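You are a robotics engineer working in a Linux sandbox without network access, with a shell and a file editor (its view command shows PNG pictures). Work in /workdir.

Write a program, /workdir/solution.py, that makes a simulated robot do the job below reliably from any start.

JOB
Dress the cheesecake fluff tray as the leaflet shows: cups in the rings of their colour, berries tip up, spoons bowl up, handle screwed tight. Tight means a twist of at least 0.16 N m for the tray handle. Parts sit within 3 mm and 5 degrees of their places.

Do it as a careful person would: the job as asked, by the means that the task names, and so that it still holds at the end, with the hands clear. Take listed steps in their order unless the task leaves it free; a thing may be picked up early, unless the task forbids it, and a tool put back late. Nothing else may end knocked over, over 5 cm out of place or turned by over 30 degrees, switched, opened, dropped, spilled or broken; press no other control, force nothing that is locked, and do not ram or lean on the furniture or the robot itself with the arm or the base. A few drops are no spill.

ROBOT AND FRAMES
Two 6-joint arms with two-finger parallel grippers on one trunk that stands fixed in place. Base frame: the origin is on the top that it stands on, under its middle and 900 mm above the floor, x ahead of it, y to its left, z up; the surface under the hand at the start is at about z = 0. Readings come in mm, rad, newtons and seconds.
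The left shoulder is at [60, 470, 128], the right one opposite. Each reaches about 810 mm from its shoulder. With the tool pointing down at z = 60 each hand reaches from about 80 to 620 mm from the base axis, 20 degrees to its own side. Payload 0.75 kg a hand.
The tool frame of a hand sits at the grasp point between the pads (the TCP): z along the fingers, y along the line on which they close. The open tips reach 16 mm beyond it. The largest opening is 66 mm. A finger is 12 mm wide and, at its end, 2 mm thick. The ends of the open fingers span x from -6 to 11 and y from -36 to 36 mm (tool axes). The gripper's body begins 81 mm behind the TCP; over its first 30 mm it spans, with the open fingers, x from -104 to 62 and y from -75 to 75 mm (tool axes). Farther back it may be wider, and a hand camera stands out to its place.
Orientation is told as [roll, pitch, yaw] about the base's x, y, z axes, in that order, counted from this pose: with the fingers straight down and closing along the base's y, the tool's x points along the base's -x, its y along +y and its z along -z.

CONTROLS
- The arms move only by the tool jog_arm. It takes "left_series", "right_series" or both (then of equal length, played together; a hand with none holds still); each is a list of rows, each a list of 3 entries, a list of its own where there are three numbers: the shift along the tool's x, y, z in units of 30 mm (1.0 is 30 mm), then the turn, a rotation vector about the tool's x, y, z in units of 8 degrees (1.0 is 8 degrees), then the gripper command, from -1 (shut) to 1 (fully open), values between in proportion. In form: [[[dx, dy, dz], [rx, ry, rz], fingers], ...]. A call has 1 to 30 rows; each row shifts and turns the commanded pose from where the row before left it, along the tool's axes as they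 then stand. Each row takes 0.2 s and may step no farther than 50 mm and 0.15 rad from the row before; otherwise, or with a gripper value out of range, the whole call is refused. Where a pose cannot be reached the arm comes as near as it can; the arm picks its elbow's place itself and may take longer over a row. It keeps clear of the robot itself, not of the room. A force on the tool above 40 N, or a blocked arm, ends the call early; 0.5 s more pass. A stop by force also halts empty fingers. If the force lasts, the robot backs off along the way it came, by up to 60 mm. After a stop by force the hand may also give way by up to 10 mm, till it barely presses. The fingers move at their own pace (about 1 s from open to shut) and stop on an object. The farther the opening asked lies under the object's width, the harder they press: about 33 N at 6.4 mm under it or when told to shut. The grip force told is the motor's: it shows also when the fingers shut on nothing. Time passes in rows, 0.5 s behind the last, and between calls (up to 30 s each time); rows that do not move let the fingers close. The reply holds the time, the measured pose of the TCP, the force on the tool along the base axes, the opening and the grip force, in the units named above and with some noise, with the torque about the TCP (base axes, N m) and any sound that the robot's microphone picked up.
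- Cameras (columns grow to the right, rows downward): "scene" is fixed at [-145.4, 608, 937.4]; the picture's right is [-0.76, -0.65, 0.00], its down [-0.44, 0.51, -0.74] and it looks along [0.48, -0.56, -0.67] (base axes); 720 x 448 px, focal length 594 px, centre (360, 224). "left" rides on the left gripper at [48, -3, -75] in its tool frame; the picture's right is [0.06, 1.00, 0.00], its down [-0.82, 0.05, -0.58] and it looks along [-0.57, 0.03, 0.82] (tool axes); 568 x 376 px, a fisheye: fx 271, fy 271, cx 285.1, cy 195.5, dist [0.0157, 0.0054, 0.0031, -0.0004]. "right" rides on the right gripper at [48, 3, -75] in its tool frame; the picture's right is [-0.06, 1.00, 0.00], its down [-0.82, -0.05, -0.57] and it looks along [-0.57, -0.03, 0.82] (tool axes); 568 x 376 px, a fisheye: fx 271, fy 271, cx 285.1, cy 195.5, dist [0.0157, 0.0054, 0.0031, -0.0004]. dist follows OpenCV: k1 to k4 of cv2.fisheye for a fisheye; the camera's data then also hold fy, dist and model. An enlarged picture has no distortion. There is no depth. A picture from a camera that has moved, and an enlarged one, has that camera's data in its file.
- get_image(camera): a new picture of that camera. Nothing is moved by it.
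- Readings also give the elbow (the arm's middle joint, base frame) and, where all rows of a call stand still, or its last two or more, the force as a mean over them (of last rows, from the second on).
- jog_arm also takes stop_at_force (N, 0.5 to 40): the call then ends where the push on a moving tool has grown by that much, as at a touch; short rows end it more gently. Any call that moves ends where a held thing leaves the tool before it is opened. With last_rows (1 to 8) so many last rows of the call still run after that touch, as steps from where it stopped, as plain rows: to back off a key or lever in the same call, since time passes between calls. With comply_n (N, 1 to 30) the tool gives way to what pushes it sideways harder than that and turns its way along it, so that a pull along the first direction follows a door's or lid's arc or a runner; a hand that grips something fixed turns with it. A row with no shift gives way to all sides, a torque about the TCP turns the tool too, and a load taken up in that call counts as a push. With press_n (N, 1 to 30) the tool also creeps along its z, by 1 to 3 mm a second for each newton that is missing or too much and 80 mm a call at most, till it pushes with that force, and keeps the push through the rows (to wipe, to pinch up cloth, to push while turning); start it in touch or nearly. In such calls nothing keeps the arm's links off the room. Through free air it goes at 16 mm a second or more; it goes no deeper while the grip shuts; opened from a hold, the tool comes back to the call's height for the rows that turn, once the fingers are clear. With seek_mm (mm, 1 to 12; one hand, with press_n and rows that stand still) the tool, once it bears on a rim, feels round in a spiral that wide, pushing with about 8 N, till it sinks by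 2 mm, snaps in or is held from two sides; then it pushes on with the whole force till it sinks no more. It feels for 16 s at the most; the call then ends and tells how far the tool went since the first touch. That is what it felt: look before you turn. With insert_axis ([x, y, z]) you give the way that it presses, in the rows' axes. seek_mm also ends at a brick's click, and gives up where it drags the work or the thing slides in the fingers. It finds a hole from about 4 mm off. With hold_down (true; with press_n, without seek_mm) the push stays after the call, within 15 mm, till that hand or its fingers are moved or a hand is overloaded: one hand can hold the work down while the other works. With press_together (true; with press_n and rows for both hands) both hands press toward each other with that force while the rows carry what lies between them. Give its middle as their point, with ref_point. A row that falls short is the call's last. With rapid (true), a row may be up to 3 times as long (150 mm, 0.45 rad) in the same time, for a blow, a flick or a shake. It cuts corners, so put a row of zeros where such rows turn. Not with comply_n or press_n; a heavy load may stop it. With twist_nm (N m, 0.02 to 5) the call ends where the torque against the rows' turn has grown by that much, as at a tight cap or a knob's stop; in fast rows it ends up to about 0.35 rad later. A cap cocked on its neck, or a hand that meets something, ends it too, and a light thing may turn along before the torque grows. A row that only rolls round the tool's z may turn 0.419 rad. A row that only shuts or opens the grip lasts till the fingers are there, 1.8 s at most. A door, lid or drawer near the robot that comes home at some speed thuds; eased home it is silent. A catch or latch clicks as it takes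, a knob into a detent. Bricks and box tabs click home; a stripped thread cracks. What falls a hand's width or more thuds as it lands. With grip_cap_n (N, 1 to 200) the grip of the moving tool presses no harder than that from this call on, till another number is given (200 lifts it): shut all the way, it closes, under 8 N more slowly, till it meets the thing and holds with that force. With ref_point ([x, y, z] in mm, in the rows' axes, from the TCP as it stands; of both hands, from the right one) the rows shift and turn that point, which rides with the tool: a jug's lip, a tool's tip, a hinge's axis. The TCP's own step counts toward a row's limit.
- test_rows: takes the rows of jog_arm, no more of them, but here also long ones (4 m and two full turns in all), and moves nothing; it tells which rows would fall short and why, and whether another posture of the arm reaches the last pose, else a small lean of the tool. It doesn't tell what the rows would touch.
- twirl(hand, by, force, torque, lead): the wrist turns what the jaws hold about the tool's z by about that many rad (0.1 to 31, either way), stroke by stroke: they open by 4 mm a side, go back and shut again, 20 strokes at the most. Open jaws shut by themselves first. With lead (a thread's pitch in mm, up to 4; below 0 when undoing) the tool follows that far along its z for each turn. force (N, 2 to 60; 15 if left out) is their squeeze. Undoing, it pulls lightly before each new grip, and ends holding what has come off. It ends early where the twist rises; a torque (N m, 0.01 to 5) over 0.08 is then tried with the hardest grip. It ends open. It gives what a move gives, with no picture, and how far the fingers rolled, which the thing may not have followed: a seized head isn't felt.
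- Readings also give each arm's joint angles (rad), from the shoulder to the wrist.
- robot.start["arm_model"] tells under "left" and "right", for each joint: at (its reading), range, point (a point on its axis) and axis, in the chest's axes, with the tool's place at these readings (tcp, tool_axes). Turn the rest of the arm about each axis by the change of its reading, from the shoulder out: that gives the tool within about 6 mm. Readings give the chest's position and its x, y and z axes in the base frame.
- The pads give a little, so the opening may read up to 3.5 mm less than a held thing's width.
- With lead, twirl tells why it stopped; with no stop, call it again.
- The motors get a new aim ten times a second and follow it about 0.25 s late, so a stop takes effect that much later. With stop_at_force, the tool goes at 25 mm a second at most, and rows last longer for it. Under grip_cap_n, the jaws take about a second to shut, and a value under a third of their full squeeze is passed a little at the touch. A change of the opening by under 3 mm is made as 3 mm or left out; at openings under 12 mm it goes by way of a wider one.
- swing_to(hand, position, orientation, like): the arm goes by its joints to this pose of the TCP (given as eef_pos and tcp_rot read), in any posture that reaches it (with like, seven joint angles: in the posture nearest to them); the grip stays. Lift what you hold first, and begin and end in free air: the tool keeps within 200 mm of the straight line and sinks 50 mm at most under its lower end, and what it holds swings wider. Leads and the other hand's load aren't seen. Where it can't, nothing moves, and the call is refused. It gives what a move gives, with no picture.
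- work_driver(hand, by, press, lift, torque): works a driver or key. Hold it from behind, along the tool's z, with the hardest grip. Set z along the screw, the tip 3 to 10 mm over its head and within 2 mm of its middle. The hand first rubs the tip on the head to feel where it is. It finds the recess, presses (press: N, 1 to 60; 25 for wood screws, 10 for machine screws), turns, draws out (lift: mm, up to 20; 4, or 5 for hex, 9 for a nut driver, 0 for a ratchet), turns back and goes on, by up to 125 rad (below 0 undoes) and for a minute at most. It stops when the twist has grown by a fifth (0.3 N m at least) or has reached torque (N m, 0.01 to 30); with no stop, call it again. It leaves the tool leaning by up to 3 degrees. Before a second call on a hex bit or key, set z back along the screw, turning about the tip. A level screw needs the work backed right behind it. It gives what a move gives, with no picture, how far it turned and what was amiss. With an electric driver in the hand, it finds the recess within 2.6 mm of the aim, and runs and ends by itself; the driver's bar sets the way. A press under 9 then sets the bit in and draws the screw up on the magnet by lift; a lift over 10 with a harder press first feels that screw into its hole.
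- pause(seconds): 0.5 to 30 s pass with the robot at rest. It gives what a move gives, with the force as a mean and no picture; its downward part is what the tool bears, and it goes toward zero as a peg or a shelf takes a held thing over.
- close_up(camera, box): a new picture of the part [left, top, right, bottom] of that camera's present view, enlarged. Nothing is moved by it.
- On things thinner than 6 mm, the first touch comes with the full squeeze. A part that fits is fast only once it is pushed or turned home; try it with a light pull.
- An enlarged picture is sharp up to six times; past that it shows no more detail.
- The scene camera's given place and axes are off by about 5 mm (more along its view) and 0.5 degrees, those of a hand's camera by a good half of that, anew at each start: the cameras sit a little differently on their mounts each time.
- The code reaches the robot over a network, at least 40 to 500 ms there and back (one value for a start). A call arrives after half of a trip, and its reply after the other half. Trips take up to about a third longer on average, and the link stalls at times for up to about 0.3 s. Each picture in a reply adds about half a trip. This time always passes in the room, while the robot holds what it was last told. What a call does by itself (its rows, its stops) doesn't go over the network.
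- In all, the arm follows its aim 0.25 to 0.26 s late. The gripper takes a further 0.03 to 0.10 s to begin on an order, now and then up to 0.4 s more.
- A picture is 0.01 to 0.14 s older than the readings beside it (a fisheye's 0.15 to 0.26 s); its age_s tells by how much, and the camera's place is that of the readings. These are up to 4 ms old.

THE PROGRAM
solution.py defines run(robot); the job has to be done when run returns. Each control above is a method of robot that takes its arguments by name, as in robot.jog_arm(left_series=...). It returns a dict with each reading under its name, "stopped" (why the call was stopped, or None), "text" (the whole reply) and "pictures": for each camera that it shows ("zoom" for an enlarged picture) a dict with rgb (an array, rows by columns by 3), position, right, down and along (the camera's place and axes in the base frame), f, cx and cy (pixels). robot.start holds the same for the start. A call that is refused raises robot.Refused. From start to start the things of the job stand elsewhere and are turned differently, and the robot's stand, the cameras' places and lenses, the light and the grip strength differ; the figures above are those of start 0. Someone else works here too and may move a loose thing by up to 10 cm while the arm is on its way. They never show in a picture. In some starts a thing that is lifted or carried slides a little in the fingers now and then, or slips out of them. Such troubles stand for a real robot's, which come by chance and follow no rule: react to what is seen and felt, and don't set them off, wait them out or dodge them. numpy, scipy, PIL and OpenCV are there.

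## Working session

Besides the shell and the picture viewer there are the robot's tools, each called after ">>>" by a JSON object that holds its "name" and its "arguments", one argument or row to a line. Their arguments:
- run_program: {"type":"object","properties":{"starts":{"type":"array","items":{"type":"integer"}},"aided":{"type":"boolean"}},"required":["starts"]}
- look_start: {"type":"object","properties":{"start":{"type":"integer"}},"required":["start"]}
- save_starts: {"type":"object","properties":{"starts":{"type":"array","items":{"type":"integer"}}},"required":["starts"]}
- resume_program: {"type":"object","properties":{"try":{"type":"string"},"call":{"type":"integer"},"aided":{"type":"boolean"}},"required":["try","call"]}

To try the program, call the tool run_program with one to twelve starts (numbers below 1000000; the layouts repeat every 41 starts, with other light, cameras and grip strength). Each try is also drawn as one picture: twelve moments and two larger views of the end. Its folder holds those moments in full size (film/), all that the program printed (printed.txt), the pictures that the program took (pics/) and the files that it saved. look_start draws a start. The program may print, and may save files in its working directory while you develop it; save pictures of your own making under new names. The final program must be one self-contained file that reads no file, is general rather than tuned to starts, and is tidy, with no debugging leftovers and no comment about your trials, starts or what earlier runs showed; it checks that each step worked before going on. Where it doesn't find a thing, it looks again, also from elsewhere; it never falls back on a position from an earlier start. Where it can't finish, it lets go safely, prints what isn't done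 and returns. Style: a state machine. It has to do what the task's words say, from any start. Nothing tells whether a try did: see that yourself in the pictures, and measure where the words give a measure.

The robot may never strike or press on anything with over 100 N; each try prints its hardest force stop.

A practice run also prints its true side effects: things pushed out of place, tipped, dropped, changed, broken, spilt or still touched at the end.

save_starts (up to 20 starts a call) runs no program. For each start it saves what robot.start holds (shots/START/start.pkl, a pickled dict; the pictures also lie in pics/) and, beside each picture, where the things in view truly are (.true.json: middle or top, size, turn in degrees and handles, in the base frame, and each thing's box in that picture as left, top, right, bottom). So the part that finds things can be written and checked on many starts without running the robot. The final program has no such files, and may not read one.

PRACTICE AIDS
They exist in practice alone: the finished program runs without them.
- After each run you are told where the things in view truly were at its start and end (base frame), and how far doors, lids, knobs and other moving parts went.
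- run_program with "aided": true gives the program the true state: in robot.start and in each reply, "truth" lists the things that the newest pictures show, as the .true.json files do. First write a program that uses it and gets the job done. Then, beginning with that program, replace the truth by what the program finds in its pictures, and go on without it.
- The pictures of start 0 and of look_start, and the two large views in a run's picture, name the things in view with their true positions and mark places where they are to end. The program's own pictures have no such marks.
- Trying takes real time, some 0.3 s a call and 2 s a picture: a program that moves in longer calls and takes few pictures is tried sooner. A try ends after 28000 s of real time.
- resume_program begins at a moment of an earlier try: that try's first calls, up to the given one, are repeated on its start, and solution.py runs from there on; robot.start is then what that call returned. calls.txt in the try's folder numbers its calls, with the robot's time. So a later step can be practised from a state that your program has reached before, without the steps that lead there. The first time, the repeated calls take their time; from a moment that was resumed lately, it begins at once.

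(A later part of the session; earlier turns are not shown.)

```bash
cd /workdir && cat src/70_job.py
```

```text
# ---------------------------------------------------------------- the job

class Job:
    """The state machine. Each state is a method that gives the next state, or None at the end."""

    SURVEYS = 3
    ATTEMPTS = 10       # tries with one part
    SEARCHES = 8        # searches in a row for one part
    INSPECTIONS = 16
    TROUBLES = 60
    LIGHT_STROKES, STROKES = 11, 30
    # azimuth from the arm's side and tilt of the hand in degrees, its distance back and its height
    SURVEY_POSES = [(0, 0, 0, 250), (90, 0, 40, 220), (55, 15, 60, 220), (90, 30, 50, 200), (30, 30, 40, 200),
                    (55, 45, 20, 190), (140, 0, 0, 220), (200, -25, 0, 240), (120, 0, 20, 220), (55, 20, 70, 260)]

    def __init__(self, robot):
        self.robot = robot
        self.arms = [Arm(robot, "right"), Arm(robot, "left")]
        self.table = None
        self.part = self.seat = None    # the part being handled and its seat; no seat while it is set aside
        self.grasp = self.goal = None   # the tool's pose on the part, and the part's pose where it is to go
        self.held = None                # the part's pose on the tool while it is held
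        self.cone = None                # the hand's swing round the handle
        self.barred = set()             # (seat, part) for which there is no way as things stand
        self.errands = []               # parts to be put on free places, in this order, before anything else
        self.unseen = set()             # the kinds of part that were handled since the last inspection
        self.surveys = self.inspections = self.troubles = self.strokes = 0
        self.engaged = False            # whether the working hand is down at its part
        self.tray_doubted = self.tray_confirmed = self.tight = False

    def run(self):
        state = self.survey
        while state:
            try:
                state = state()
            except (Trouble, self.robot.Refused, np.linalg.LinAlgError) as trouble:
                print("In %s: %s." % (state.__name__, trouble))
                self.troubles, self.tray_doubted = self.troubles + 1, isinstance(trouble, TrayMoved)
                state = None if state == self.finish else self.recover if self.troubles < self.TROUBLES else self.finish
        self.report()

    # ---- moving about

    def other(self, arm):
        return self.arms[arm is self.arms[0]]

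    def by_distance(self, point):
        return sorted(self.arms, key=lambda arm: span(arm.chain.shoulder, point))

    def try_go(self, arm, goal):
        """Moves the hand, with what it holds, clear of everything to a pose. Tells whether there was a way."""
        spheres, load, other = hand_spheres(arm.opening), [], self.other(arm)
        if self.held is not None:
            load = [self.part]
            if arm is self.part.arm:
                spheres = np.vstack([spheres, carried(self.held, self.part.spheres())])
        body = np.vstack([carried(other.pose, IDLE_HAND), arm_spheres(other.chain, other.angles)])
        if self.table and self.table.parts:
            room = self.table.room(*load, spheres=body)
        else:
            room = Room(BOARD + 95, spheres=body)
        poses = room.route(arm, goal, spheres)
        if poses:
            arm.move(*poses)
        return bool(poses)

    def go(self, arm, goal):
        if not self.try_go(arm, goal):
            raise Trouble("no clear way for the %s hand" % arm.side)

    def park(self, arm):
        pose = hand_at(np.array([300.0, arm.sign * 370.0, 300.0]), -0.4 * arm.sign, 0.0)
        if span(arm.pose[:3, 3], pose[:3, 3]) > 20 or arm.pose[2, 3] < 280:
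            self.go(arm, pose)

    def call_in(self, arm):
        """Sends the other arm out of this one's way."""
        self.park(self.other(arm))

    def face(self, arm, point, turn, slant, distance):
        """Turns a hand's camera on a point, at this slant or as near to it as the arm reaches. Tells if it could.

        turn is the azimuth from the line between the shoulder and the point; angles are in degrees.
        """
        self.call_in(arm)
        azimuth = bearing(point - arm.chain.shoulder) + arm.sign * np.radians(turn)
        return any(self.try_go(arm, vantage(arm, point, azimuth, np.radians(slant + more), distance + farther))
                   for more in (0, 7, 14, 22, 30) for farther in (0, 45))

    def watch(self, arm, point, stations):
        """Pictures of a point from those stations (turn, slant, distance) that can be reached."""
        return [arm.look() for station in stations if self.face(arm, point, *station)]

    # ---- getting to know the place

    def survey(self):
        """Finds the tray, calibrates each arm on it and takes stock of the parts on that arm's side."""
        self.table, self.surveys = None, self.surveys + 1
        tray, sightings, views = self.find_tray(self.arms), {}, {}
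        for arm in self.arms:
            sightings[arm], views[arm] = self.sight_from_all_round(arm, tray)
            tray = self.calibrate(sightings, views, tray)
        overviews = {arm: self.overview(arm, tray, [(-30, 240), (70, 320), (-30, 330)]) for arm in self.arms[::-1]}
        self.table = Table(tray, [arm.posed(view) for arm in self.arms for view in views[arm] + overviews[arm]])
        for kind in (Cup, Berry, Handle, Spoon):
            self.take_stock(kind, overviews)
        if len(self.table.parts) < len(self.table.seats) and self.surveys < self.SURVEYS:
            return self.survey
        return self.choose

    def find_tray(self, arms):
        """The tray's pose, up to a sixth of a turn."""
        for (x, y), arm in product([(320, 0), (320, 130), (320, -130), (400, 0), (320, 260), (320, -260)], arms):
            if self.face(arm, np.array([x, y, DECK]), 20, 15, 280):
                view = arm.look()
                pose = spot_tray(view)
                if pose is not None:
                    pose, _, share = fit_tray(view, pose)
                    if share > 0.3:
                        return frame(view.hit(view.project(pose[:3, 3]), DECK), upright(pose)[:3, :3])
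        raise Trouble("the tray is not to be seen")

    def sight_from_all_round(self, arm, tray):
        """Sightings of the tray from many postures of an arm, and the pictures taken for them."""
        self.call_in(arm)
        sightings, views = [], []
        for azimuth, tilt, back, height in self.SURVEY_POSES:
            azimuth = -arm.sign * np.radians(azimuth)
            place = np.array([tray[0, 3] - 20, tray[1, 3] + arm.sign * 50, height]) - heading(azimuth) * back
            inward = unit((arm.chain.shoulder - place) * [1, 1, 0])
            if not any(self.try_go(arm, frame(place + more * inward, hand_rotation(azimuth, np.radians(tilt))))
                       for more in (0, 35, 70)):
                continue
            views.append(arm.look())
            seen = spot_tray(views[-1])
            if seen is not None:
                seen, information, share = fit_tray(views[-1], turned_like(seen, tray))
                if share > 0.4:
                    sightings.append(sighting(views[-1], tray, seen, information))
                    arm.chain.calibrate(sightings, None)
                    arm.cast = arm.cast + np.clip(colour_cast(views[-1], seen), -0.15, 0.15) / len(sightings)
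        if len(sightings) < 5:
            raise Trouble("the %s camera saw too little of the tray" % arm.side)
        return sightings, views

    def calibrate(self, sightings, views, tray):
        """Fits the arms' errors to their sightings. Gives the tray's pose when the shoulders are where they belong."""
        seen, due = ([arm.chain.shoulder * [1, 1, 0] for arm in sightings],
                     [arm.chain.points[1] * [1, 1, 0] for arm in sightings])
        turn = rot(UP * (bearing(due[-1] - due[0]) - bearing(seen[-1] - seen[0])))
        move = frame(np.mean(due, 0), turn) @ frame(-np.mean(seen, 0))
        for arm in sightings:
            sightings[arm] = [(angles, move @ pose, weight) for angles, pose, weight in sightings[arm]]
            misfits = arm.chain.calibrate(sightings[arm], fit_fingers(views[arm], arm.chain.mount))
            if np.sum(misfits > 6) > 1:
                raise Trouble("the %s camera's views of the tray disagree" % arm.side)
        return move @ tray

    def overview(self, arm, tray, places):
        """Pictures of the arm's side of the board from places (ahead, aside) of the tray."""
        self.call_in(arm)
        places = [np.array([tray[0, 3] + ahead, tray[1, 3] + arm.sign * aside, 320]) for ahead, aside in places]
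        return [arm.look() for place in places
                if any(self.try_go(arm, frame(place - [back, 0, 0], hand_rotation(0.0, np.radians(tilt))))
                       for back, tilt in ((0, -10), (20, -3), (45, 5)))]

    def take_stock(self, kind, overviews):
        """Adds the parts of one kind to the table, with more pictures from elsewhere while some are missing."""
        table, found = self.table, []
        for more in ([], [(20, 190), (60, 260)], [(-90, 280), (20, 400)]):
            for arm, views in overviews.items():
                views += self.overview(arm, table.tray, more) if more else []
                centre = np.array([table.board[0, 3], table.tray[1, 3] + arm.sign * 280, BOARD])
                seen = [(score, pose, views) for score, pose in table.find_standing(kind, views, centre, (165, 180))]
                if kind.stand:
                    seen = self.look_closer(arm, kind, [pose for score, pose, _ in seen if score > 0.24])
                found += [(*entry, arm) for entry in seen if entry[0] > kind.sure]
            found = distinct(found, kind)[:kind.count]
            if len(found) == kind.count:
                break
        found = [(kind(arm, pose), views) for _, pose, views, arm in found]
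        table.parts += [part for part, _ in found]
        for part, views in found if kind.stand else []:
            table.stands.append((kind.stand, part.pose))
            part.pose = table.leaning(part, views)
        if kind is Cup:
            tints = [tint(views, apply(part.pose, FLUFF)) for part, views in found]
            for (part, _), flavour in zip(found, flavours(tints)):
                part.flavour = flavour

    def look_closer(self, arm, kind, poses):
        """(score, pose, pictures) for slim parts in their stands round these poses, from enlarged pictures."""
        found = []
        while poses:
            group = np.array([pose[:3, 3] for pose in poses if span(pose[:3, 3], poses[0][:3, 3]) < 190])
            poses = [pose for pose in poses if span(pose[:3, 3], poses[0][:3, 3]) >= 190]
            middle, points = np.median(group, 0), np.vstack([group, group + UP * kind.shape.height])
            views = [arm.look_at(points, 30) for turn in (0, -35) if self.face(arm, points.mean(0), turn, 32, 250)]
            found += [(score, pose, views) for score, pose in self.table.find_standing(kind, views, middle, 180)]
        return found

    # ---- choosing and planning

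    def choose(self):
        """Picks the next seat in the leaflet's order and the part for it, or the step that is due."""
        table = self.table
        for self.part in table.parts:
            if self.part.lost and self.part.searches < self.SEARCHES:
                return self.search
        if any(part.lost or part.attempts >= self.ATTEMPTS for part in self.errands):
            self.errands = []
        if self.errands:
            self.seat, self.part = None, self.errands[0]
            return self.approach
        for kind in (Cup, Spoon, Berry, Handle):
            pairs = [(seat, part) for seat in table.seats for part in table.parts
                     if seat.kind is kind and table.is_open(seat, part) and (seat, part) not in self.barred
                     and not part.lost and part.attempts < self.ATTEMPTS]
            if pairs:
                self.seat, self.part = min(pairs, key=self.urgency)
                return self.approach if self.part.seat or self.table.on_tray(self.part.middle) else self.glance
            if kind in (Cup, Berry) and kind in self.unseen and self.inspections < self.INSPECTIONS:
                return self.inspect
        self.seat, self.part = table.seats[-1], table.seats[-1].part
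        if self.seat.done and not self.tight and self.part.attempts < self.ATTEMPTS:
            self.part.attempts += 1
            return self.screw
        return self.inspect if self.unseen and self.inspections < self.INSPECTIONS else self.finish

    def urgency(self, pair):
        """Parts that lie on the tray come first and go to the nearest seat; then the farthest seat is served."""
        seat, part = pair
        spot, shoulder = self.table.spot(seat), part.arm.chain.shoulder
        if self.table.on_tray(part.middle):
            return 0, span(part.middle, spot), 0
        return 1 + part.tipped, -round(span(spot, shoulder)), span(part.middle, shoulder)

    def takes(self, arm, room, only_to_stand=False):
        """The tool poses at which an arm can take the part, the best first."""
        part = self.part
        choices = [choice for choice in part.grasps() if not only_to_stand or part.can_be_stood(choice[1])]
        return (tool for _, tool in room.postures(arm, choices, part.opening, part.way_in))

    def plans(self):
        """(arm, grasp, seat, goal): ways to take the part and set it down with the hand clear, the best first.

        A stray part that cannot go straight to its seat is stood up on the board, or else laid down there better.
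        """
        part, table = self.part, self.table
        room, ways = table.room(part), []
        if self.seat and self.seat.offset is not None:
            put, grasp = self.seat.put
            if room.along(part.way_in(table.tray @ put @ grasp), hand_spheres(part.opening)) > 0:
                part.pose = table.tray @ put
                yield part.arm, grasp, self.seat, shifted(part.pose, -self.seat.offset)
            self.seat.offset = None
        stray = part.tipped or not part.seat and table.ground(part.middle) != BOARD
        if self.seat and not (part.tipped and part.stands_alone):
            ways.append((self.seat, self.seated_goals))
        if part.stands_alone and (stray or not self.seat):
            ways.append((None, self.standing_goals))
        if part.tipped:
            ways.append((None, self.lying_goals))
        for (seat, goals), part.opening, arm in product(ways, part.openings, self.by_distance(part.middle)):
            for tool in islice(self.takes(arm, room, goals != self.lying_goals), 40):
                grasp = invert(part.pose) @ tool
                goal = self.best_goal(arm, grasp, seat, goals(arm, grasp))
                if goal is not None:
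                    yield arm, grasp, seat, goal

    def seated_goals(self, arm, grasp):
        """(penalty, pose) for the part in its seat."""
        part = self.part
        poses = [spun(part.pose, turn) for turn in ((0, np.pi) if part.shape.flat else part.azimuths)]
< truncated lines 275-526 >
... Berry) and not seat.done:
            self.lose(part)
        self.tray_confirmed = False
        return self.choose

    def judge(self, seat, views, closely):
        """Notes whether pictures in the tray's frame show a seat's part well placed.

        Gives the score of its fit and how much of it the pictures should show.
        """
        part, table = seat.part, self.table
        place, others = table.seated(seat, part.pose), table.solids(part)
        pose = likeliest(views, part.shape, part.rests(place), others, 1.2)
        pose, score, shown = observe(views, [(part.shape, pose)], pose, covariance(*part.play), others, (0.4, 0.001))
        if score > part.sure:
            offset, standing = part.offset(pose, upright(place)), lean(pose) < np.radians(4.2)
            seat.done = standing and np.linalg.norm(offset) < (part.tolerance if closely else 7.0)
            seat.offset = offset if closely and standing and part.stands_alone and seat.put and not seat.done else None
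            if not part.stand and (closely or not seat.done):
                part.pose = upright(pose) if standing else pose
            if not seat.done:
                print("The %s sits %.1f mm off." % (seat, np.linalg.norm(offset)))
            if part.stand and not seat.done:
                seat.bias = np.clip(seat.bias + 0.5 * unit(offset), -1.2, 1.2)
        return score, shown

    def inspect(self):
        """Looks the whole tray over from both sides, and reopens the seats whose parts do not sit right."""
        table, moves, views = self.table, [], {Cup: [], Spoon: [], Handle: []}
        self.inspections += 1
        centre = table.tray[:3, 3]
        spoons = [seat.part for seat in table.seats if seat.part and seat.kind is Spoon]
        for arm in sorted(self.arms, key=lambda arm: span(arm.pose[:3, 3], centre)):
            point = centre + UP * 60 + 30 * unit((arm.chain.shoulder - centre) * [1, 1, 0])
            stations = [(40, 5, 180), (-20, 5, 180)]
            if spoons:
                askew = wrap(2 * (bearing(spoons[0].pose[:3, 1]) - bearing(point - arm.chain.shoulder))) / 2
                stations.append((arm.sign * np.degrees(askew), 45, 230))
            for station in stations:
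                view = arm.look() if self.face(arm, point, *station) else None
                seen = table.sight_tray(view, centre, cups=False) if view else None
                if seen is not None:
                    moves.append(difference(seen @ table.tray, table.tray))
                    views[Cup if station[1] < 45 else Handle].append(view.moved(invert(seen)))
                    views[Spoon] += [arm.look_at(SPOON.corners(spoon.pose), 25).moved(invert(seen))
                                     for spoon in spoons if station[1] == 45]
        if len(views[Cup]) < 2:
            raise TrayMoved("the tray is not where it was")
        views[Berry], views[Handle] = views[Cup], views[Handle] + views[Cup]
        for seat in table.seats:
            if seat.part:
                score, shown = self.judge(seat, views[seat.kind], closely=True)
                if shown > 0.6 and score < 0.75 * seat.kind.sure:
                    self.lose(seat.part)
        self.tight = self.tight and table.screwed_down()
        creep = np.median(moves, 0) * [1, 1, 0, 0, 0, 1]
        if np.linalg.norm(creep[:3]) + TRAY_RADIUS * abs(creep[5]) > 2.5:
            table.move_tray(nudge(table.tray, creep))
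        self.unseen.clear()
        return self.view_berries

    def view_berries(self):
        """Looks straight down on each berry on the tray, to see that its tip is up."""
        seats = [seat for seat in self.table.seats if seat.kind is Berry and seat.part and not seat.examined]
        arm = min(self.arms, key=lambda arm: span(arm.pose[:3, 3], self.table.tray[:3, 3]))
        for berry in [seat.part for seat in seats]:
            if not self.face(arm, berry.middle, 0, 5, 190):
                arm = self.other(arm)
                self.face(arm, berry.middle, 0, 5, 190)
            view = arm.look_at(BERRY.corners(berry.pose), 25)
            fit = Fit(view, [(BERRY, berry.pose)], berry.pose, covariance([3, 3, 1], 0.01), self.table.solids(berry))
            if not tip_is_up([view], apply(fit.pose, UP * BERRY_WAIST)):
                self.lose(berry)
        return self.choose

    # ---- the handle

    def screw(self):
        """Brings the open hand that best reaches it round the handle's knob."""
        part, knob = self.part, apply(self.part.pose, UP * self.part.knob)
        self.unseen.add(Handle)
        for arm, tilt in product(self.by_distance(knob), np.radians(part.tilts)):
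            if arm.reach(*Cone(arm, knob + 15 * unit(knob - arm.chain.shoulder), tilt)(1, 0.75, 0.5, 0.25, 0)):
                break
        else:
            raise Trouble("no hand can turn the handle")
        part.arm, self.cone = arm, Cone(arm, knob, tilt)
        self.call_in(arm)
        arm.set_opening(part.opening)
        self.go(arm, part.way_in(*self.cone(0.5))[0])
        self.cone.ends, self.engaged = [self.sight_knob(knob)] * 2, True
        arm.move(*part.way_in(*self.cone(0.5))[1:], *self.cone(*np.linspace(0.6, 1, 5)), stride=12)
        return self.swing_back

    def sight_knob(self, knob):
        """Where the working hand's camera sees the knob that is believed to be at this point."""
        part = self.part
        for spread in (2.0, 6.0):
            fit = Fit(part.arm.look(), [(HANDLE, frame(knob - UP * part.knob))], frame(knob),
                      covariance([spread, spread, 2.0], 0.01), self.table.things(part))
            if fit.score > part.sure:
                return fit.pose[:3, 3]
        raise Trouble("the handle's knob is not between the fingers")

    def swing_back(self):
        """Swings the open hand back round the knob, and sees where that lies at either end of the swing."""
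        arm, cone = self.part.arm, self.cone
        moved = self.sight_knob(cone.ends[1]) - cone.ends[1]
        cone.ends = [end + moved for end in cone.ends]
        arm.move(*cone(*np.linspace(0.9, 0, 10)))
        cone.ends[0] = self.sight_knob(cone.ends[0])
        arm.settle(*cone(0), within=(0.7, 0.7, 2.0), tries=3)
        return self.stroke

    def stroke(self):
        """Turns the handle: with a light grip while it runs down its thread, then firmly till it is tight."""
        part, arm, cone = self.part, self.part.arm, self.cone
        self.strokes += 1
        arm.set_opening(0, 8 if self.strokes <= self.LIGHT_STROKES else 200)
        if not 24 < arm.opening < part.widths[1]:
            raise Trouble("the fingers did not close on the handle's knob")
        shares = np.linspace(0, 1, 23)[1:]
        if self.strokes <= self.LIGHT_STROKES:
            arm.move(*cone(*shares), free=False)
        else:
            for pair in shares.reshape(-1, 2):
                arm.move(*cone(*pair), free=False)
                self.tight = arm.twist() > (0.27 if self.strokes <= self.LIGHT_STROKES + 3 else 0.22)
                if self.tight:
                    break
        if self.tight or self.strokes >= self.STROKES:
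            self.open_and_withdraw()
            return self.choose
        arm.set_opening(part.opening)
        return self.swing_back

    # ---- when something goes wrong

    def lose(self, part):
        print("The %s is not where it should be." % part.name)
        if part.seat:
            part.seat.vacate()
        part.lost = True

    def search(self):
        """Looks for a part that is not where it was: round that place first, then on and before the whole board."""
        part, table = self.part, self.table
        centres = [table.tray[:3, 3] + [ahead, aside, 0] for ahead in (0, -170) for aside in (0, -260, 260)]
        centres = [part.middle] + sorted(centres, key=lambda centre: span(centre, part.middle))
        centre, reach = centres[part.searches % len(centres)], 190 if part.searches else 150
        centre, part.searches = np.r_[centre[:2], DECK], part.searches + 1
        arms = self.by_distance(centre)[:1 + (span(centre, table.tray[:3, 3]) < 200)]
        views = [view for arm in arms
                 for view in self.watch(arm, centre, [(45, 18, 260), (0, 5, 260), (-45, 18, 260)])]
        self.roll_call(views)
        for score, pose in table.find_anywhere(part, views, centre, reach)[:3] if views else []:
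            if score > 0.7 * part.sure and self.examine(pose):
                self.barred.clear()
                break
        return self.choose

    def examine(self, pose):
        """Takes a closer look for the lost part, or another of its kind, about this pose. Tells if it is there."""
        part, table = self.part, self.table
        middle, views = apply(pose, UP * part.shape.height / 2), []
        for arm in self.by_distance(middle)[:1 + table.on_tray(middle)]:
            views += [arm.look_at(part.shape.corners(pose), 25)
                      for station in ((50, 30, 190), (0, 5, 190), (-45, 30, 190)) if self.face(arm, middle, *station)]
        if isinstance(part, Berry):
            pose = lie_of_berry(views, apply(pose, UP * part.waist), table.solids())
        found = table.rate(type(part), views, [pose], tipped=True)
        if not found or found[0][0] < part.sure:
            return False
        pose = table.at_rest(part.shape, pose if isinstance(part, Berry) else found[0][1])
        if isinstance(part, Cup):
            hue = tint(views, apply(pose, FLUFF * [0.5, 0.5, 0.8]))
            part = min((cup for cup in table.parts if cup.lost and isinstance(cup, Cup)),
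                       key=lambda cup: np.linalg.norm(hue - FLAVOURS[cup.flavour]))
        part.pose, part.lost, part.searches = pose, False, 0
        for seat in table.seats:
            if table.is_open(seat, part) and not part.tipped and np.linalg.norm(pose[:3, 3] - table.spot(seat)) < 8:
                seat.take(part)
                seat.done, seat.examined, part.pose = True, True, table.seated(seat, pose)
                self.unseen.add(seat.kind)
        return True

    def make_room(self):
        """Finds the fewest cups and berries to put aside so that a hand can get at a stray part; else the nearest."""
        part, table = self.part, self.table
        riders = {seat.rests_on.part: [seat.part] for seat in table.seats if seat.rests_on and seat.part}
        near = [other for other in table.parts if other.stands_alone and not (other is part or other.lost)
                and span(other.middle, part.middle) < 120]
        loads = [riders.get(other, []) + [other] for other in sorted(near, key=lambda p: span(p.middle, part.middle))]
        groups = [sum(some, []) for count in range(4) for some in combinations(loads[:6], count)]
        for group, part.opening, arm in product(groups, part.openings, self.arms):
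            if next(self.takes(arm, table.room(part, *group)), None) is not None:
                break
        else:
            group = sum(loads[:2], []) * table.on_tray(part.middle)
        self.errands = list(dict.fromkeys(group)) + [part] if group else []
        part.attempts += bool(group)
        return self.choose

    def locate_tray(self):
        """Finds the tray anew with a free hand."""
        table = self.table
        arms = self.arms if self.held is None else [self.other(self.part.arm)]
        centre = table.tray[:3, 3]
        views = self.watch(arms[0], centre, [(20, 15, 280)])
        if not any(table.sight_tray(view, centre, cups=False) is not None for view in views):
            table.move_tray(turned_like(self.find_tray(arms), table.tray))
        self.tray_confirmed = True
        self.barred.clear()
        if self.held is None:
            return self.choose
        self.call_in(self.part.arm)
        self.goal = frame(table.spot(self.seat), self.goal[:3, :3])
        return self.carry

    def set_aside(self):
        """Finds a free place on the board for the part in the hand."""
        part, grasp = self.part, invert(self.held)
        goals = self.lying_goals if part.tipped and not part.stands_alone else self.standing_goals
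        goal = self.best_goal(part.arm, grasp, None, goals(part.arm, grasp))
        if goal is None:
            return self.let_go
        self.seat, self.goal = None, goal
        return self.carry

    def let_go(self):
        """Lowers the part straight down till it rests on something, and leaves it to be looked at anew."""
        part, arm = self.part, self.part.arm
        self.goal = arm.pose @ self.held
        drop = part.shape.corners(self.goal)[:, 2].min() - self.table.ground(self.goal[:3, 3])
        with suppress(Trouble):
            for height in np.r_[np.arange(-5, -drop, -5), -drop - 1.5]:
                if not self.holds() or self.sink_to(height) > 3.2:
                    break
        part.pose, part.lost = arm.pose @ self.held, True
        self.open_and_withdraw()
        return self.choose

    def recover(self):
        """Backs away from whatever went wrong, and tries again."""
        if self.table is None or not self.table.parts:
            return self.survey if self.surveys < self.SURVEYS else self.finish
        part, arm = self.part, self.part.arm
        if self.holds():
            part.attempts += 1
            if part.attempts > self.ATTEMPTS + 3:
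                return self.let_go
            arm.move(shifted(arm.pose, UP * 15), stride=10, free=False)
            if self.seat and part.attempts > self.ATTEMPTS:
                return self.set_aside
            return self.locate_tray if self.tray_doubted else self.carry
        at_tray = ((self.engaged or isinstance(part, Handle))
                   and span(arm.pose[:3, 3], self.table.tray[:3, 3]) < TRAY_RADIUS + part.shape.height)
        if self.held is not None:
            now = arm.pose @ self.held
            back = (part.pose[:3, 3] - now[:3, 3]) * [1, 1, 0]
            part.pose, part.lost = shifted(now, unit(back) * min(60, np.linalg.norm(back))), True
        if self.engaged:
            self.open_and_withdraw()
        if self.tray_doubted:
            return self.locate_tray
        return self.inspect if at_tray and self.inspections < self.INSPECTIONS else self.choose

    def finish(self):
        """Lets go of anything still held and takes the hands clear."""
        with suppress(Trouble):
            if self.held is not None:
                self.let_go()
            elif self.engaged:
                self.open_and_withdraw()
        for arm in self.arms:
            with suppress(Trouble):
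                self.park(arm)

    def report(self):
        seats = self.table.seats if self.table else []
        undone = [str(seat) for seat in seats if not seat.done] + ["tightening the handle"] * (not self.tight)
        print("Not done: %s." % ", ".join(undone if seats else ["anything"]) if undone else "The tray is dressed.")


def run(robot):
    Job(robot).run()
```

```bash
cd /workdir && sed -n 272,530p src/70_job.py
```

```text
        """(penalty, pose) for the part in its seat."""
        part = self.part
        poses = [spun(part.pose, turn) for turn in ((0, np.pi) if part.shape.flat else part.azimuths)]
        return [(0.0, self.table.seated(self.seat, pose)) for pose in poses]

    def standing_goals(self, arm, grasp):
        """(penalty, pose) for the part standing at a free place, leaning no more than it will right itself from."""
        shape = self.part.shape
        axis = -grasp[:3, 1] * np.sign(grasp[2, 0])
        return [(0.5 * (angle + rank), shape.resting(rot(UP * turn) @ rot(axis * np.radians(angle)), place))
                for rank, place in enumerate(self.table.free_places(self.part, arm.chain.shoulder))
                for turn in Part.azimuths[::2] for angle in (0, 7, 13, 19)]

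    def lying_goals(self, arm, grasp):
        """(penalty, pose) for the part as it lies now, but where and so turned that it can be taken to be stood up."""
        part, table, room = self.part, self.table, self.table.room(self.part)
        poses = [part.shape.resting(rot(UP * turn) @ part.pose[:3, :3], place)
                 for place in table.free_places(part, arm.chain.shoulder) for turn in Part.azimuths[::2]]
        poses = [pose for pose in poses if table.on_board(part.shape.corners(pose), 20).all()
                 and room.along([shifted(pose, UP * 15)], part.spheres()) > 8]
        choices = [(0.0, pose @ grasp, pose) for grasp in part.regrasps() for pose in poses]
        good = islice(room.postures(arm, choices, part.opening, part.way_in), 60)
        return [(0.2 * rank, pose) for rank, (_, _, pose) in enumerate(good)]

    def best_goal(self, arm, grasp, seat, goals):
        """The goal that suits the hand best, or None."""
        part = self.part
        room = self.table.room(part, seat and seat.rests_on and seat.rests_on.part)
        puts = room.postures(arm, [(penalty, goal @ grasp, goal) for penalty, goal in goals], part.opening,
                             lambda tool: [shifted(tool, UP * part.over)] + part.way_in(tool))
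        return next((goal for _, _, goal in puts), None)

    # ---- one part after the other

    def glance(self):
        """Looks down on the part on the way to it, to see that it and the things round it are where they were."""
        point = self.part.middle
        views = self.watch(self.by_distance(point)[0], point, [(0, 16, 280)])
        return self.approach if self.roll_call(views) else self.choose

    def roll_call(self, views, *without):
        """Notes which loose parts the pictures ought to show and do not. Tells whether all were there."""
        table, missing = self.table, []
        for part in table.parts:
            near = [view for view in views if np.linalg.norm(view.eye - part.middle) < 360]
            if near and not (part.lost or part.seat or part.stand or part in without):
                pivot, doubt = frame(part.middle), covariance([3, 3, 1], 0.01)
                seen, score, shown = observe(near, [(part.shape, part.pose)], pivot, doubt, table.solids(part))
                if shown > 0.7 and score < 0.7 * part.sure:
                    missing.append(part)
                elif score > part.sure and span(seen[:3, 3], part.middle) > 4:
                    part.pose = shifted(part.pose, (seen[:3, 3] - part.middle) * [1, 1, 0])
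        for part in missing:
            self.lose(part)
        return not missing

    def approach(self):
        """Brings the open hand near the part and sees exactly where it stands."""
        part, table, due = self.part, self.table, self.seat
        for arm, grasp, seat, goal in islice(self.plans(), 6):
            self.call_in(arm)
            if abs(arm.opening - part.opening) > 2:
                arm.set_opening(part.opening)
            if self.try_go(arm, part.way_in(part.pose @ grasp)[0]):
                part.arm, self.grasp, self.seat, self.goal = arm, grasp, seat, goal
                break
        else:
            self.barred |= {(seat, part) for seat in table.seats if part.tipped or seat is due}
            self.errands = []
            return self.make_room if due and not part.seat else self.choose
        part.attempts += 1
        if due and due.offset is not None:
            return self.grip
        view = self.picture_of(part.pose)
        if not self.sight_part(view):
            self.lose(part)
        if not self.roll_call([view], part) or part.lost:
            return self.choose
        way = part.way_in(part.pose @ self.grasp)
        return self.grip if table.room(part).along(way, hand_spheres(part.opening)) > -1 else self.choose

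    def sight_part(self, view):
        """Corrects the part's pose by a picture from the hand that hovers over it. Tells whether that shows it."""
        part, table, pose = self.part, self.table, self.part.pose
        others, doubt = table.solids(part), covariance([2.5, 2.5, 1.3], [0.01, 0.01, 0])
        if part.seat:
            seen = self.sight_seat(part.seat, part.arm.look())
            pose, doubt = seen @ pose, covariance([2.0, 2.0, 0.5], [0.01, 0.01, 0])
            if part.stand:
                part.pose = pose
                return True
        elif part.tipped:
            doubt = covariance(2.0, 0.07)
        stands = [stand for stand in table.stands if span(stand[1][:3, 3], pose[:3, 3]) < 6 and not part.tipped]
        if stands:
            others = [solid for solid in others if span(solid[1][:3, 3], pose[:3, 3]) > 6]
        pivot = frame(apply(pose, UP * part.waist * part.tipped))
        fit = Fit(view, [(part.shape, pose)] + stands, pivot, doubt, others)
        if fit.score > part.sure:
            pose = fit.pose @ invert(pivot) @ pose
            part.pose = frame(pose[:3, 3], part.pose[:3, :3]) if lean(pose) < np.radians(4) else pose
        return fit.score > part.sure

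    def picture_of(self, pose):
        """A picture from the working hand of the part at this pose."""
        arm = self.part.arm
        return arm.look() if isinstance(self.part, Cup) else arm.look_at(self.part.shape.corners(pose), 45)

    def sight_seat(self, seat, view, insist=False):
        """The move from where a seat is believed to where the working hand's camera sees it."""
        part, table = self.part, self.table
        spot = table.spot(seat)
        held = [(part.shape, part.pose if self.held is None else view.hand @ self.held)]
        seen = table.sight_tray(view, spot, part, held=held)
        if seen is None and insist:
            raise TrayMoved("the tray is not where it was")
        seen = np.eye(4) if seen is None else seen
        if seat.kind is Spoon:
            sleeve = frame(apply(seen, spot - UP * 0.5))
            others = [(shape, seen @ pose) for shape, pose in table.things(part)] + held
            view = part.arm.look_at(apply(sleeve, UP * SLEEVE.height))
            fit = Fit(view, [(SLEEVE, sleeve)], sleeve, covariance([0.8, 0.8, 0.2], 0.001), others)
            if fit.score > 0.4:
                seen = fit.pose @ invert(sleeve) @ seen
        return seen

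    def grip(self):
        """Takes the part and lifts it; by very little if it only has to be shifted in its seat."""
        part, arm = self.part, self.part.arm
        grasp, self.engaged = part.pose @ self.grasp, True
        arm.move(*part.way_in(grasp)[1:], stride=12)
        arm.settle(grasp, within=(0.7, 0.7, 1.2))
        if part.tipped and part.shape.flat:
            arm.move(shifted(grasp, -UP * 6), stride=3, free=False)
        arm.set_opening(0, part.force)
        held = invert(arm.pose) @ part.pose
        self.held = shifted(held, [0, -apply(held @ self.grasp, PINCH)[1], 0])
        slight = self.seat and self.seat.offset is not None
        if part.seat:
            part.seat.vacate()
        if not part.widths[0] < arm.opening < part.widths[1]:
            self.held = None
            self.lose(part)
            raise Trouble("the fingers did not close on the %s" % part.name)
        self.errands = [other for other in self.errands if other is not part]
        if slight:
            return self.touch_down
        arm.move(arm.aimed(shifted(grasp, UP * part.lift)), stride=10)
        return self.carry

    def holds(self):
        return self.held is not None and self.part.arm.opening > self.part.widths[0] / 2

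    def check_hold(self):
        if not self.holds():
            raise Trouble("the fingers do not hold the %s" % self.part.name)

    def carry(self):
        """Brings the part over its goal and aims it there, from high and again from low."""
        part, arm = self.part, self.part.arm
        self.check_hold()
        if not self.try_go(arm, shifted(self.goal, UP * part.over) @ invert(self.held)):
            return self.set_aside if self.seat else self.let_go
        if not self.seat:
            return self.let_go
        if not self.aim() and part.stands_alone:
            print("The %s is not in the fingers as it was taken." % part.name)
            return self.set_aside
        self.hold_at(part.low, (1.2, 1.2, 3.0))
        self.aim()
        return self.lower

    def aim(self):
        """Sees how the part sits in the fingers and where its seat lies. Tells whether the part was made out."""
        part, arm, seat = self.part, self.part.arm, self.seat
        self.check_hold()
        view = self.picture_of(arm.pose @ self.held)
        pose, pinch = view.hand @ self.held, frame(apply(view.hand, PINCH))
        doubt = covariance(*part.slide, rot(UP * bearing(facing(view.hand))))
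        fits = (Fit(view, [(part.shape, pose)], pinch, doubt * growth ** 2, self.table.solids(part))
                for growth in (1.0, 2.5))
        fit = next((fit for fit in fits if fit.score > part.sure), None)
        if fit:
            self.held = invert(view.hand) @ fit.pose @ invert(pinch) @ pose
        seen = self.sight_seat(seat, view if isinstance(part, Cup) else arm.look(), not self.tray_confirmed)
        aside = part.probe * (0, 1, -1, 2, -2)[seat.blocked % 5] * facing(view.hand)
        self.goal = frame(apply(seen, self.table.spot(seat)) + seat.bias + aside, self.goal[:3, :3])
        return fit is not None

    def hold_at(self, height, within):
        """Brings the part's foot to rest at a height over its goal."""
        arm, foot = self.part.arm, self.held[:3, 3]
        target = shifted(self.goal, UP * height) @ invert(self.held)
        if np.linalg.norm(arm.miss(target, foot) / within) > 1:
            arm.move(arm.aimed(target, foot), stride=12)
            arm.settle(target, foot, within)

    def sink_to(self, height):
        """Lowers the part slowly toward a height over its goal. Tells how far above that it stays."""
        arm, foot = self.part.arm, self.held[:3, 3]
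        target = shifted(self.goal, UP * height) @ invert(self.held)
        arm.move(arm.aimed(target, foot), stride=4.5, free=False)
        return arm.miss(target, foot)[2]

    def lower(self):
        """Lowers the part into its seat, and makes sure that it goes in."""
        part = self.part
        self.hold_at(part.low, (0.6, 0.6, 2.5))
        for height in np.linspace(part.low, part.near, 2 + int(part.low / 20))[1:]:
            if self.sink_to(height) > 3.5:
                self.seat.blocked += 1
                raise Trouble("the %s does not go into its seat" % part.name)
        return self.touch_down

    def touch_down(self):
        """Trues the part up just over its place and sets it down; a berry again if the hand drifts on the way."""
        part, arm, foot = self.part, self.part.arm, self.held[:3, 3]
        put = shifted(self.goal, UP * part.near) @ invert(self.held)
        for _ in range(3 if isinstance(part, Berry) else 1):
            arm.settle(put, foot, (0.5, 0.9, 2.5) if part.stand else (0.7, 0.7, 1.8), tries=4, free=False)
            for height in part.depth - (np.arange(4) * 3 if part.stand else np.arange(3) * 1.5):
                short = self.sink_to(height)
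                if short > 1.6 if part.stand else height + short < 1.5:
                    break
            if span(apply(arm.pose, foot), self.goal[:3, 3]) < 0.9:
                break
        if part.stand:
            arm.move(shifted(arm.pose, -UP * 0.3), free=False)
        return self.release

    def release(self):
        part, seat = self.part, self.seat
        self.check_hold()
        part.pose = self.table.seated(seat, self.goal)
        seat.take(part)
        seat.put = invert(self.table.tray) @ part.arm.pose @ self.held, invert(self.held)
        self.unseen.add(type(part))
        self.strokes *= seat.kind is not Handle
        self.open_and_withdraw()
        return self.check

    def open_and_withdraw(self):
        part, arm = self.part, self.part.arm
        self.held, self.engaged = None, False
        self.barred.clear()
        arm.set_opening(part.opening)
        arm.move(*part.way_in(arm.pose)[1::-1], stride=12)

    def check(self):
        """Looks whether the part sits as it should; if not it is taken up again."""
        part, seat = self.part, self.seat
        wide = part.arm.look()
        view = wide if isinstance(part, Cup) else self.picture_of(part.pose)
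        score, _ = self.judge(seat, [view.moved(invert(self.sight_seat(seat, wide)))], bool(part.stand))
        if score < part.sure or isinstance(part, Berry) and not seat.done:
            self.lose(part)
        self.tray_confirmed = False
        return self.choose
```

```bash
cd /workdir && ls runs/026_start13 && cat runs/026_start13/printed.txt | head -60 && head -c 5000 runs/026_start13/notes.txt
```

```text
calls.txt
film
film.png
log.pkl
notes.txt
pics
printed.txt
rgb.bin
solution.py
[197] The cup is not where it should be.
[501] In carry: the right arm was stopped in row 4 (right hand): the held thing left the tool; the commanded pose is now the measured one.
[502] In carry: the fingers do not hold the berry.
[797] The berry sits 2.2 mm off.
[797] The berry sits 2.5 mm off.
[1053] The berry sits 2.1 mm off.
[1113] Not done: spoon, spoon, spoon, spoon, spoon, spoon.
[1113] wall 3528 cpu 779 {'start': (1, 0), 'jog_arm': (685, 1836), 'get_image': (326, 422), 'close_up': (102, 138)}
0 survey   
73    cpu 63.35
73    tray [322.3  39.9  82. ] ['cocoa', 'vanilla', 'strawberry', 'cocoa', 'vanilla', 'strawberry'] cuC(237,359) cuS(333,360) cuC(429,253) cuS(332,254) cuV(429,359) cuV(238,256) be(279,-160) be(340,-284) be(278,-222) be(278,-284) be(341,-160) be(340,-222) ha(215,-305) sp(431,-315,3/1.4) sp(431,-213,4/1.7) sp(431,-247,-6/1.1) sp(431,-281,-15/0.0) sp(431,-145,-9/0.9) sp(431,-179,-8/0.9)
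73 glance   
77    roll 0.63/1.0 0.60/1.0 0.63/0.7 0.56/1.0 0.51/1.0
77 approach cup [333.1 360.2  63.6] @359
79    fit 1 0.59/1.00 [ 0.6 -0.3  0.1  0.2  0.2 -0. ]
79    roll 0.51/0.7 0.49/0.7 0.54/0.8
79    believed [333.8 359.9  96.9] true ([335.0, 360.0, 98.0], -90.0, 0)
79 grip   
82    width 55.1 23.9 tilt 32.59
82 carry   
85    fit 1 0.59/1.00 [-0.1 -0.1 -0.1  0.5  0.2  0. ]
85    fit 7 0.79/0.26 [-0.3  0.5  0.4  0.  -0.   0.1]
88    fit 1 0.62/1.00 [ 0.1 -0.   0.  -0.  -0.2 -0. ]
88    fit 7 0.78/0.29 [-0.3  0.4  0.3  0.   0.1  0.1]
88 lower   
89 touch_down   
91    miss [ 0.5 -0.4 -0.   0.3 -0.1  0.2] [-1.1, 2.5, 3.0]
91 release   
93 check   
95    fit 7 0.80/0.29 [-0.   0.5  0.4  0.   0.1  0. ]
95    fit 1 0.66/0.91 [ 0.6 -1.2 -0.4  0.  -0.  -0. ]
95    judge cu [391.  -0.] 0.66 [ 0.6 -1.2 -0.2] 0.1 true (394.0, 0.0, 107.0, 0)
95    believed [391.5  -0.3 106.3] true ([394.0, 0.0, 107.0], -120.0, 0)
95 glance   
98    roll 0.61/0.6 0.64/0.9 0.55/1.0
98 approach cup [239.  256.8  63.8] @416
101    fit 1 0.61/1.00 [-0.7 -2.2 -0.4 -0.7 -0.4  0. ]
101    roll 0.53/0.7 0.45/0.9
101    believed [238.2 254.6  96.7] true ([240.0, 255.0, 98.0], -90.0, 0)
101 grip   
105    width 55.1 24.0 tilt 32.91
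105 carry   
108    fit 1 0.57/1.00 [-0.4  0.3  0.6  0.2  0.1  0. ]
108    fit 8 0.71/0.26 [-0.4  0.8  1.2  0.1  0.5 -0.3]
111    fit 1 0.59/1.00 [ 0.  -0.1 -0.1  0.   0.  -0. ]
111    fit 8 0.70/0.25 [-0.3  0.7  0.3  0.2  0.2 -0.1]
111 lower   
112 touch_down   
113    miss [0.1 0.3 0.5 0.5 0.2 0.4] [0.0, 0.8, 4.8]
113 release   
115 check   
117    fit 8 0.65/0.31 [-0.3  0.6  0.7  0.2  0.3 -0.1]
117    fit 1 0.51/0.90 [-1.   2.6 -0.3  0.5  0.6  0. ]
117    judge cu [322. -40.] 0.51 [-0.7  2.2 -0.2] 0.8 true (325.0, -39.0, 107.0, 0)
117    believed [322.  -40.1 106.3] true ([325.0, -39.0, 107.0], -90.0, 0)
117 glance   
120    roll 0.63/1.0 0.64/1.0
120 approach cup [237.6 359.7  64. ] @453
122    fit 1 0.60/1.00 [ 0.9 -0.2 -1.2  0.5  0.2 -0. ]
122    roll 0.44/1.0 0.51/1.0
122    believed [238.5 359.5  96.1] true ([240.0, 360.0, 98.0], -90.0, 0)
122 grip   
127    width 55.1 23.5 tilt 33.02
127 carry   
130    fit 1 0.60/1.00 [0.1 0.1 0.8 0.7 0.3 0. ]
130    fit 8 0.72/0.16 [-0.2  0.6  0.2  0.   0.2  0.1]
133    fit 1 0.57/1.00 [-0.3  0.1  0.3 -0.2 -0.2  0. ]
133    fit 8 0.70/0.20 [-0.3  0.5 -0.  -0.4  0.1  0. ]
133 lower   
138 touch_down   
140    miss [-0.3 -1.   0.6 -0.4 -0.1 -0.4] [0.7, -1.0, 5.0]
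140 release   
142 check   
144    fit 8 0.66/0.25 [-0.5  0.2  0.3  0.  -0.2  0. ]
144    fit 1 0.65/0.90 [ 0.7 -1.2 -0.9  0.3 -0.3  0. ]
144    judge cu [392.  80.] 0.65 [ 0.5 -1.4 -0.5] 0.4 true (393.0, 79.0, 107.0, 0)
144    believed [391.8  79.7 106.3] true ([393.0, 79.0, 107.0], -101.0, 0)
144 glance   
147    roll 0.63/1.0 0.57/1.0
147 approach cup [429.4 253.4  64.1] @501
149    fit 1 0.63/1.00 [-1.1  1.6  0.9  0.1 -0.4  0. ]
149    roll 
149    believed [428.3 255.   98.3] true ([430.0, 255.0, 98.0], -90.0, 0)
149 grip   
153    width 54.7 23.5 tilt 32.67
153 carry   
156    fit 1 0.65/0.99 [-0.  -0.1 -0.8  0.3 -0.1  0. ]
156    fit 8 0.73/0.17 [0.1 0.4 0.6 0.1 0.1 0.1]
160    fit 1 0.63/0.99 [ 0.1 -0.  -0.1  0.  -0.1 -0. ]
160    fit 8 0.69/0.18 [ 0.1  0.5  0.3 -0.  -0.2 -0. ]
160 lower   
164 touch_down   
167    miss [ 0.  -0.6  0.1  0.3  0.2 -0.1] [-0.8, -1.4, 3.8]
167 release   
169 check   
171    fit 8 0.68/0.24 [-0.1  0.3  0.3  0.   0.1  0.1]
171    fit 1 0.60/0.90 [ 0.2 -0.9 -0.8  0.5 -0.3 -0. ]
171    judge cu [253.   0.] 0.60 [ 0.  -1.1 -0.5] 0.5 true (256.0, 0.0, 107.0, 0)
171    believed [252.9   0.2 106.3] true ([256.0, 0.0, 107.0], -130.0, 0)
171 glance   
173    roll 0.57/0.8 0.51/1.0
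173 approach cup [429.3 359.9  63.7] @558
175    fit 1 0.54/1.00 [-1.  -0.   0.9  0.1  0.   0. ]
175    roll 
175    believed [428.3 359.9  97.9] true ([430.0, 360.0, 98.0], -90.0, 0)
175 grip   
179    width 55.1 23.6 tilt 32.76
179 carry   
182    fit 1 0.53/1.00 [ 0.2 -0.3 -0.3  0.4 -0.  -0. ]
182    fit 8 0.75/0.26 [-0.   0.4 -0.1 -0.   0.1 -0. ]
184    fit 1 0.54/1.00 [-0. -0. -0.  0. -0.  0.]
184    fit 8 0.74/0.35 [-0.4  0.5  0.1 -0.2 -0.2  0.1]
184 lower   
187 touch_down   
188    miss [ 0.6 -1.5  0.1  0.6  0.  -0. ] [-1.7, 2.0, 10.3]
188 release   
190 check   
192    fit 8 0.65/0.48 [-0.3  0.1 -0.1 -0.  -0.1  0.1]
192    fit 1 0.59/0.91 [ 1.7 -2.6 -0.  -1.4 -0.9  0. ]
192    judge cu [323. 120.] 0.59 [ 1.1 -1.7 -0. ] 1.6 true (325.0, 119.0, 107.0, 0)
192    believed [322.6 119.9 106.3] true ([325.0, 119.0, 107.0], -120.0, 0)
192 glance   
195    roll 0.63/1.0
195 approach cup [332.9 254
```

```bash
cd /workdir && grep -E '^[0-9]+ [a-z]' runs/026_start13/notes.txt | sed -n '60,130p' | cut -c1-120; echo; cat runs/026_start21/printed.txt; grep 'tray \[' runs/026_start21/notes.txt
```

```text
249 carry   
250 let_go   
262 search  [ 237.5 -124.2   66.8] 
281 glance   
283 approach spoon [ 431.6 -281.6   63.9] @831
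285 grip   
289 carry   
289 set_aside   
289 carry   
290 let_go   
302 search  [ 236.4 -124.6   65.4] 
328 glance   
330 approach spoon [ 431.4 -247.9   64. ] @936
332 grip   
335 carry   
335 set_aside   
335 carry   
336 let_go   
348 search  [ 236.7 -125.1   65.1] 
369 glance   
371 approach spoon [ 431.3 -213.6   64.2] @1036
373 grip   
376 carry   
376 set_aside   
376 carry   
377 let_go   
389 search  [ 236.4 -122.1   65.2] 
409 glance   
411 approach spoon [ 431.8 -179.6   64. ] @1153
413 grip   
417 carry   
417 set_aside   
417 carry   
418 let_go   
430 search  [ 236.4 -125.6   64.7] 
449 glance   
451 approach spoon [ 431.1 -145.8   64. ] @1270
453 grip   
457 carry   
457 set_aside   
457 carry   
458 let_go   
470 search  [ 387.4 -275.7   63.5] 
482 glance   
484 approach spoon [  54.4 -218.9    4.3] @1371
484 make_room   
484 glance   
486 approach spoon [  67.1 -192.9    1.3] @1380
486 make_room   
486 glance   
488 approach spoon [ 387.8 -285.4   65.8] @1393
488 make_room   
488 glance   
490 approach spoon [156.7 -31.7   2. ] @1419
490 make_room   
490 glance   
492 approach spoon [165.1 -33.6   1.7] @1424
492 make_room   
492 glance   
494 approach spoon [236.9 -95.2  65.4] @1429
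494 make_room   
494 approach berry [ 279.2 -160.4   64. ] @1429
497 grip   
500 carry   
501 recover   
502 carry   
502 recover   
504 search  [ 281.8 -162.3  112.1] 
516 approach spoon [236.9 -95.2  65.4] @1499
516 glance   
518 approach spoon [  54.4 -218.9    4.3] @1526

[181] The cup is not where it should be.
[512] The spoon is not where it should be.
[512] In grip: the fingers did not close on the spoon.
[602] The berry is not where it should be.
[602] The handle is not where it should be.
[750] In release: the right arm cannot reach a pose it needs.
[1079] The berry sits 4.3 mm off.
[1079] The berry sits 3.1 mm off.
[1091] The berry is not where it should be.
[1205] The berry is not where it should be.
[1275] The berry sits 2.8 mm off.
[1275] The berry sits 4.1 mm off.
[1611] Not done: spoon, spoon, spoon, spoon, spoon, spoon.
[1611] wall 3702 cpu 669 {'start': (1, 0), 'jog_arm': (778, 1781), 'get_image': (675, 744), 'close_up': (158, 183)}
94    tray [324.6  39.9  82. ] ['cocoa', 'vanilla', 'strawberry', 'cocoa', 'vanilla', 'strawberry'] cuC(237,360) cuS(333,361) cuC(429,255) cuS(334,256) cuV(430,361) cuV(238,255) be(282,-159) be(344,-283) be(282,-284) be(282,-221) be(344,-159) be(344,-222) ha(219,-305) sp(435,-144,-10/1.2) sp(434,-177,-11/0.7) sp(435,-246,0/1.5) sp(435,-280,0/1.4) sp(435,-211,-1/1.7) sp(435,-314,0/1.3)
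```

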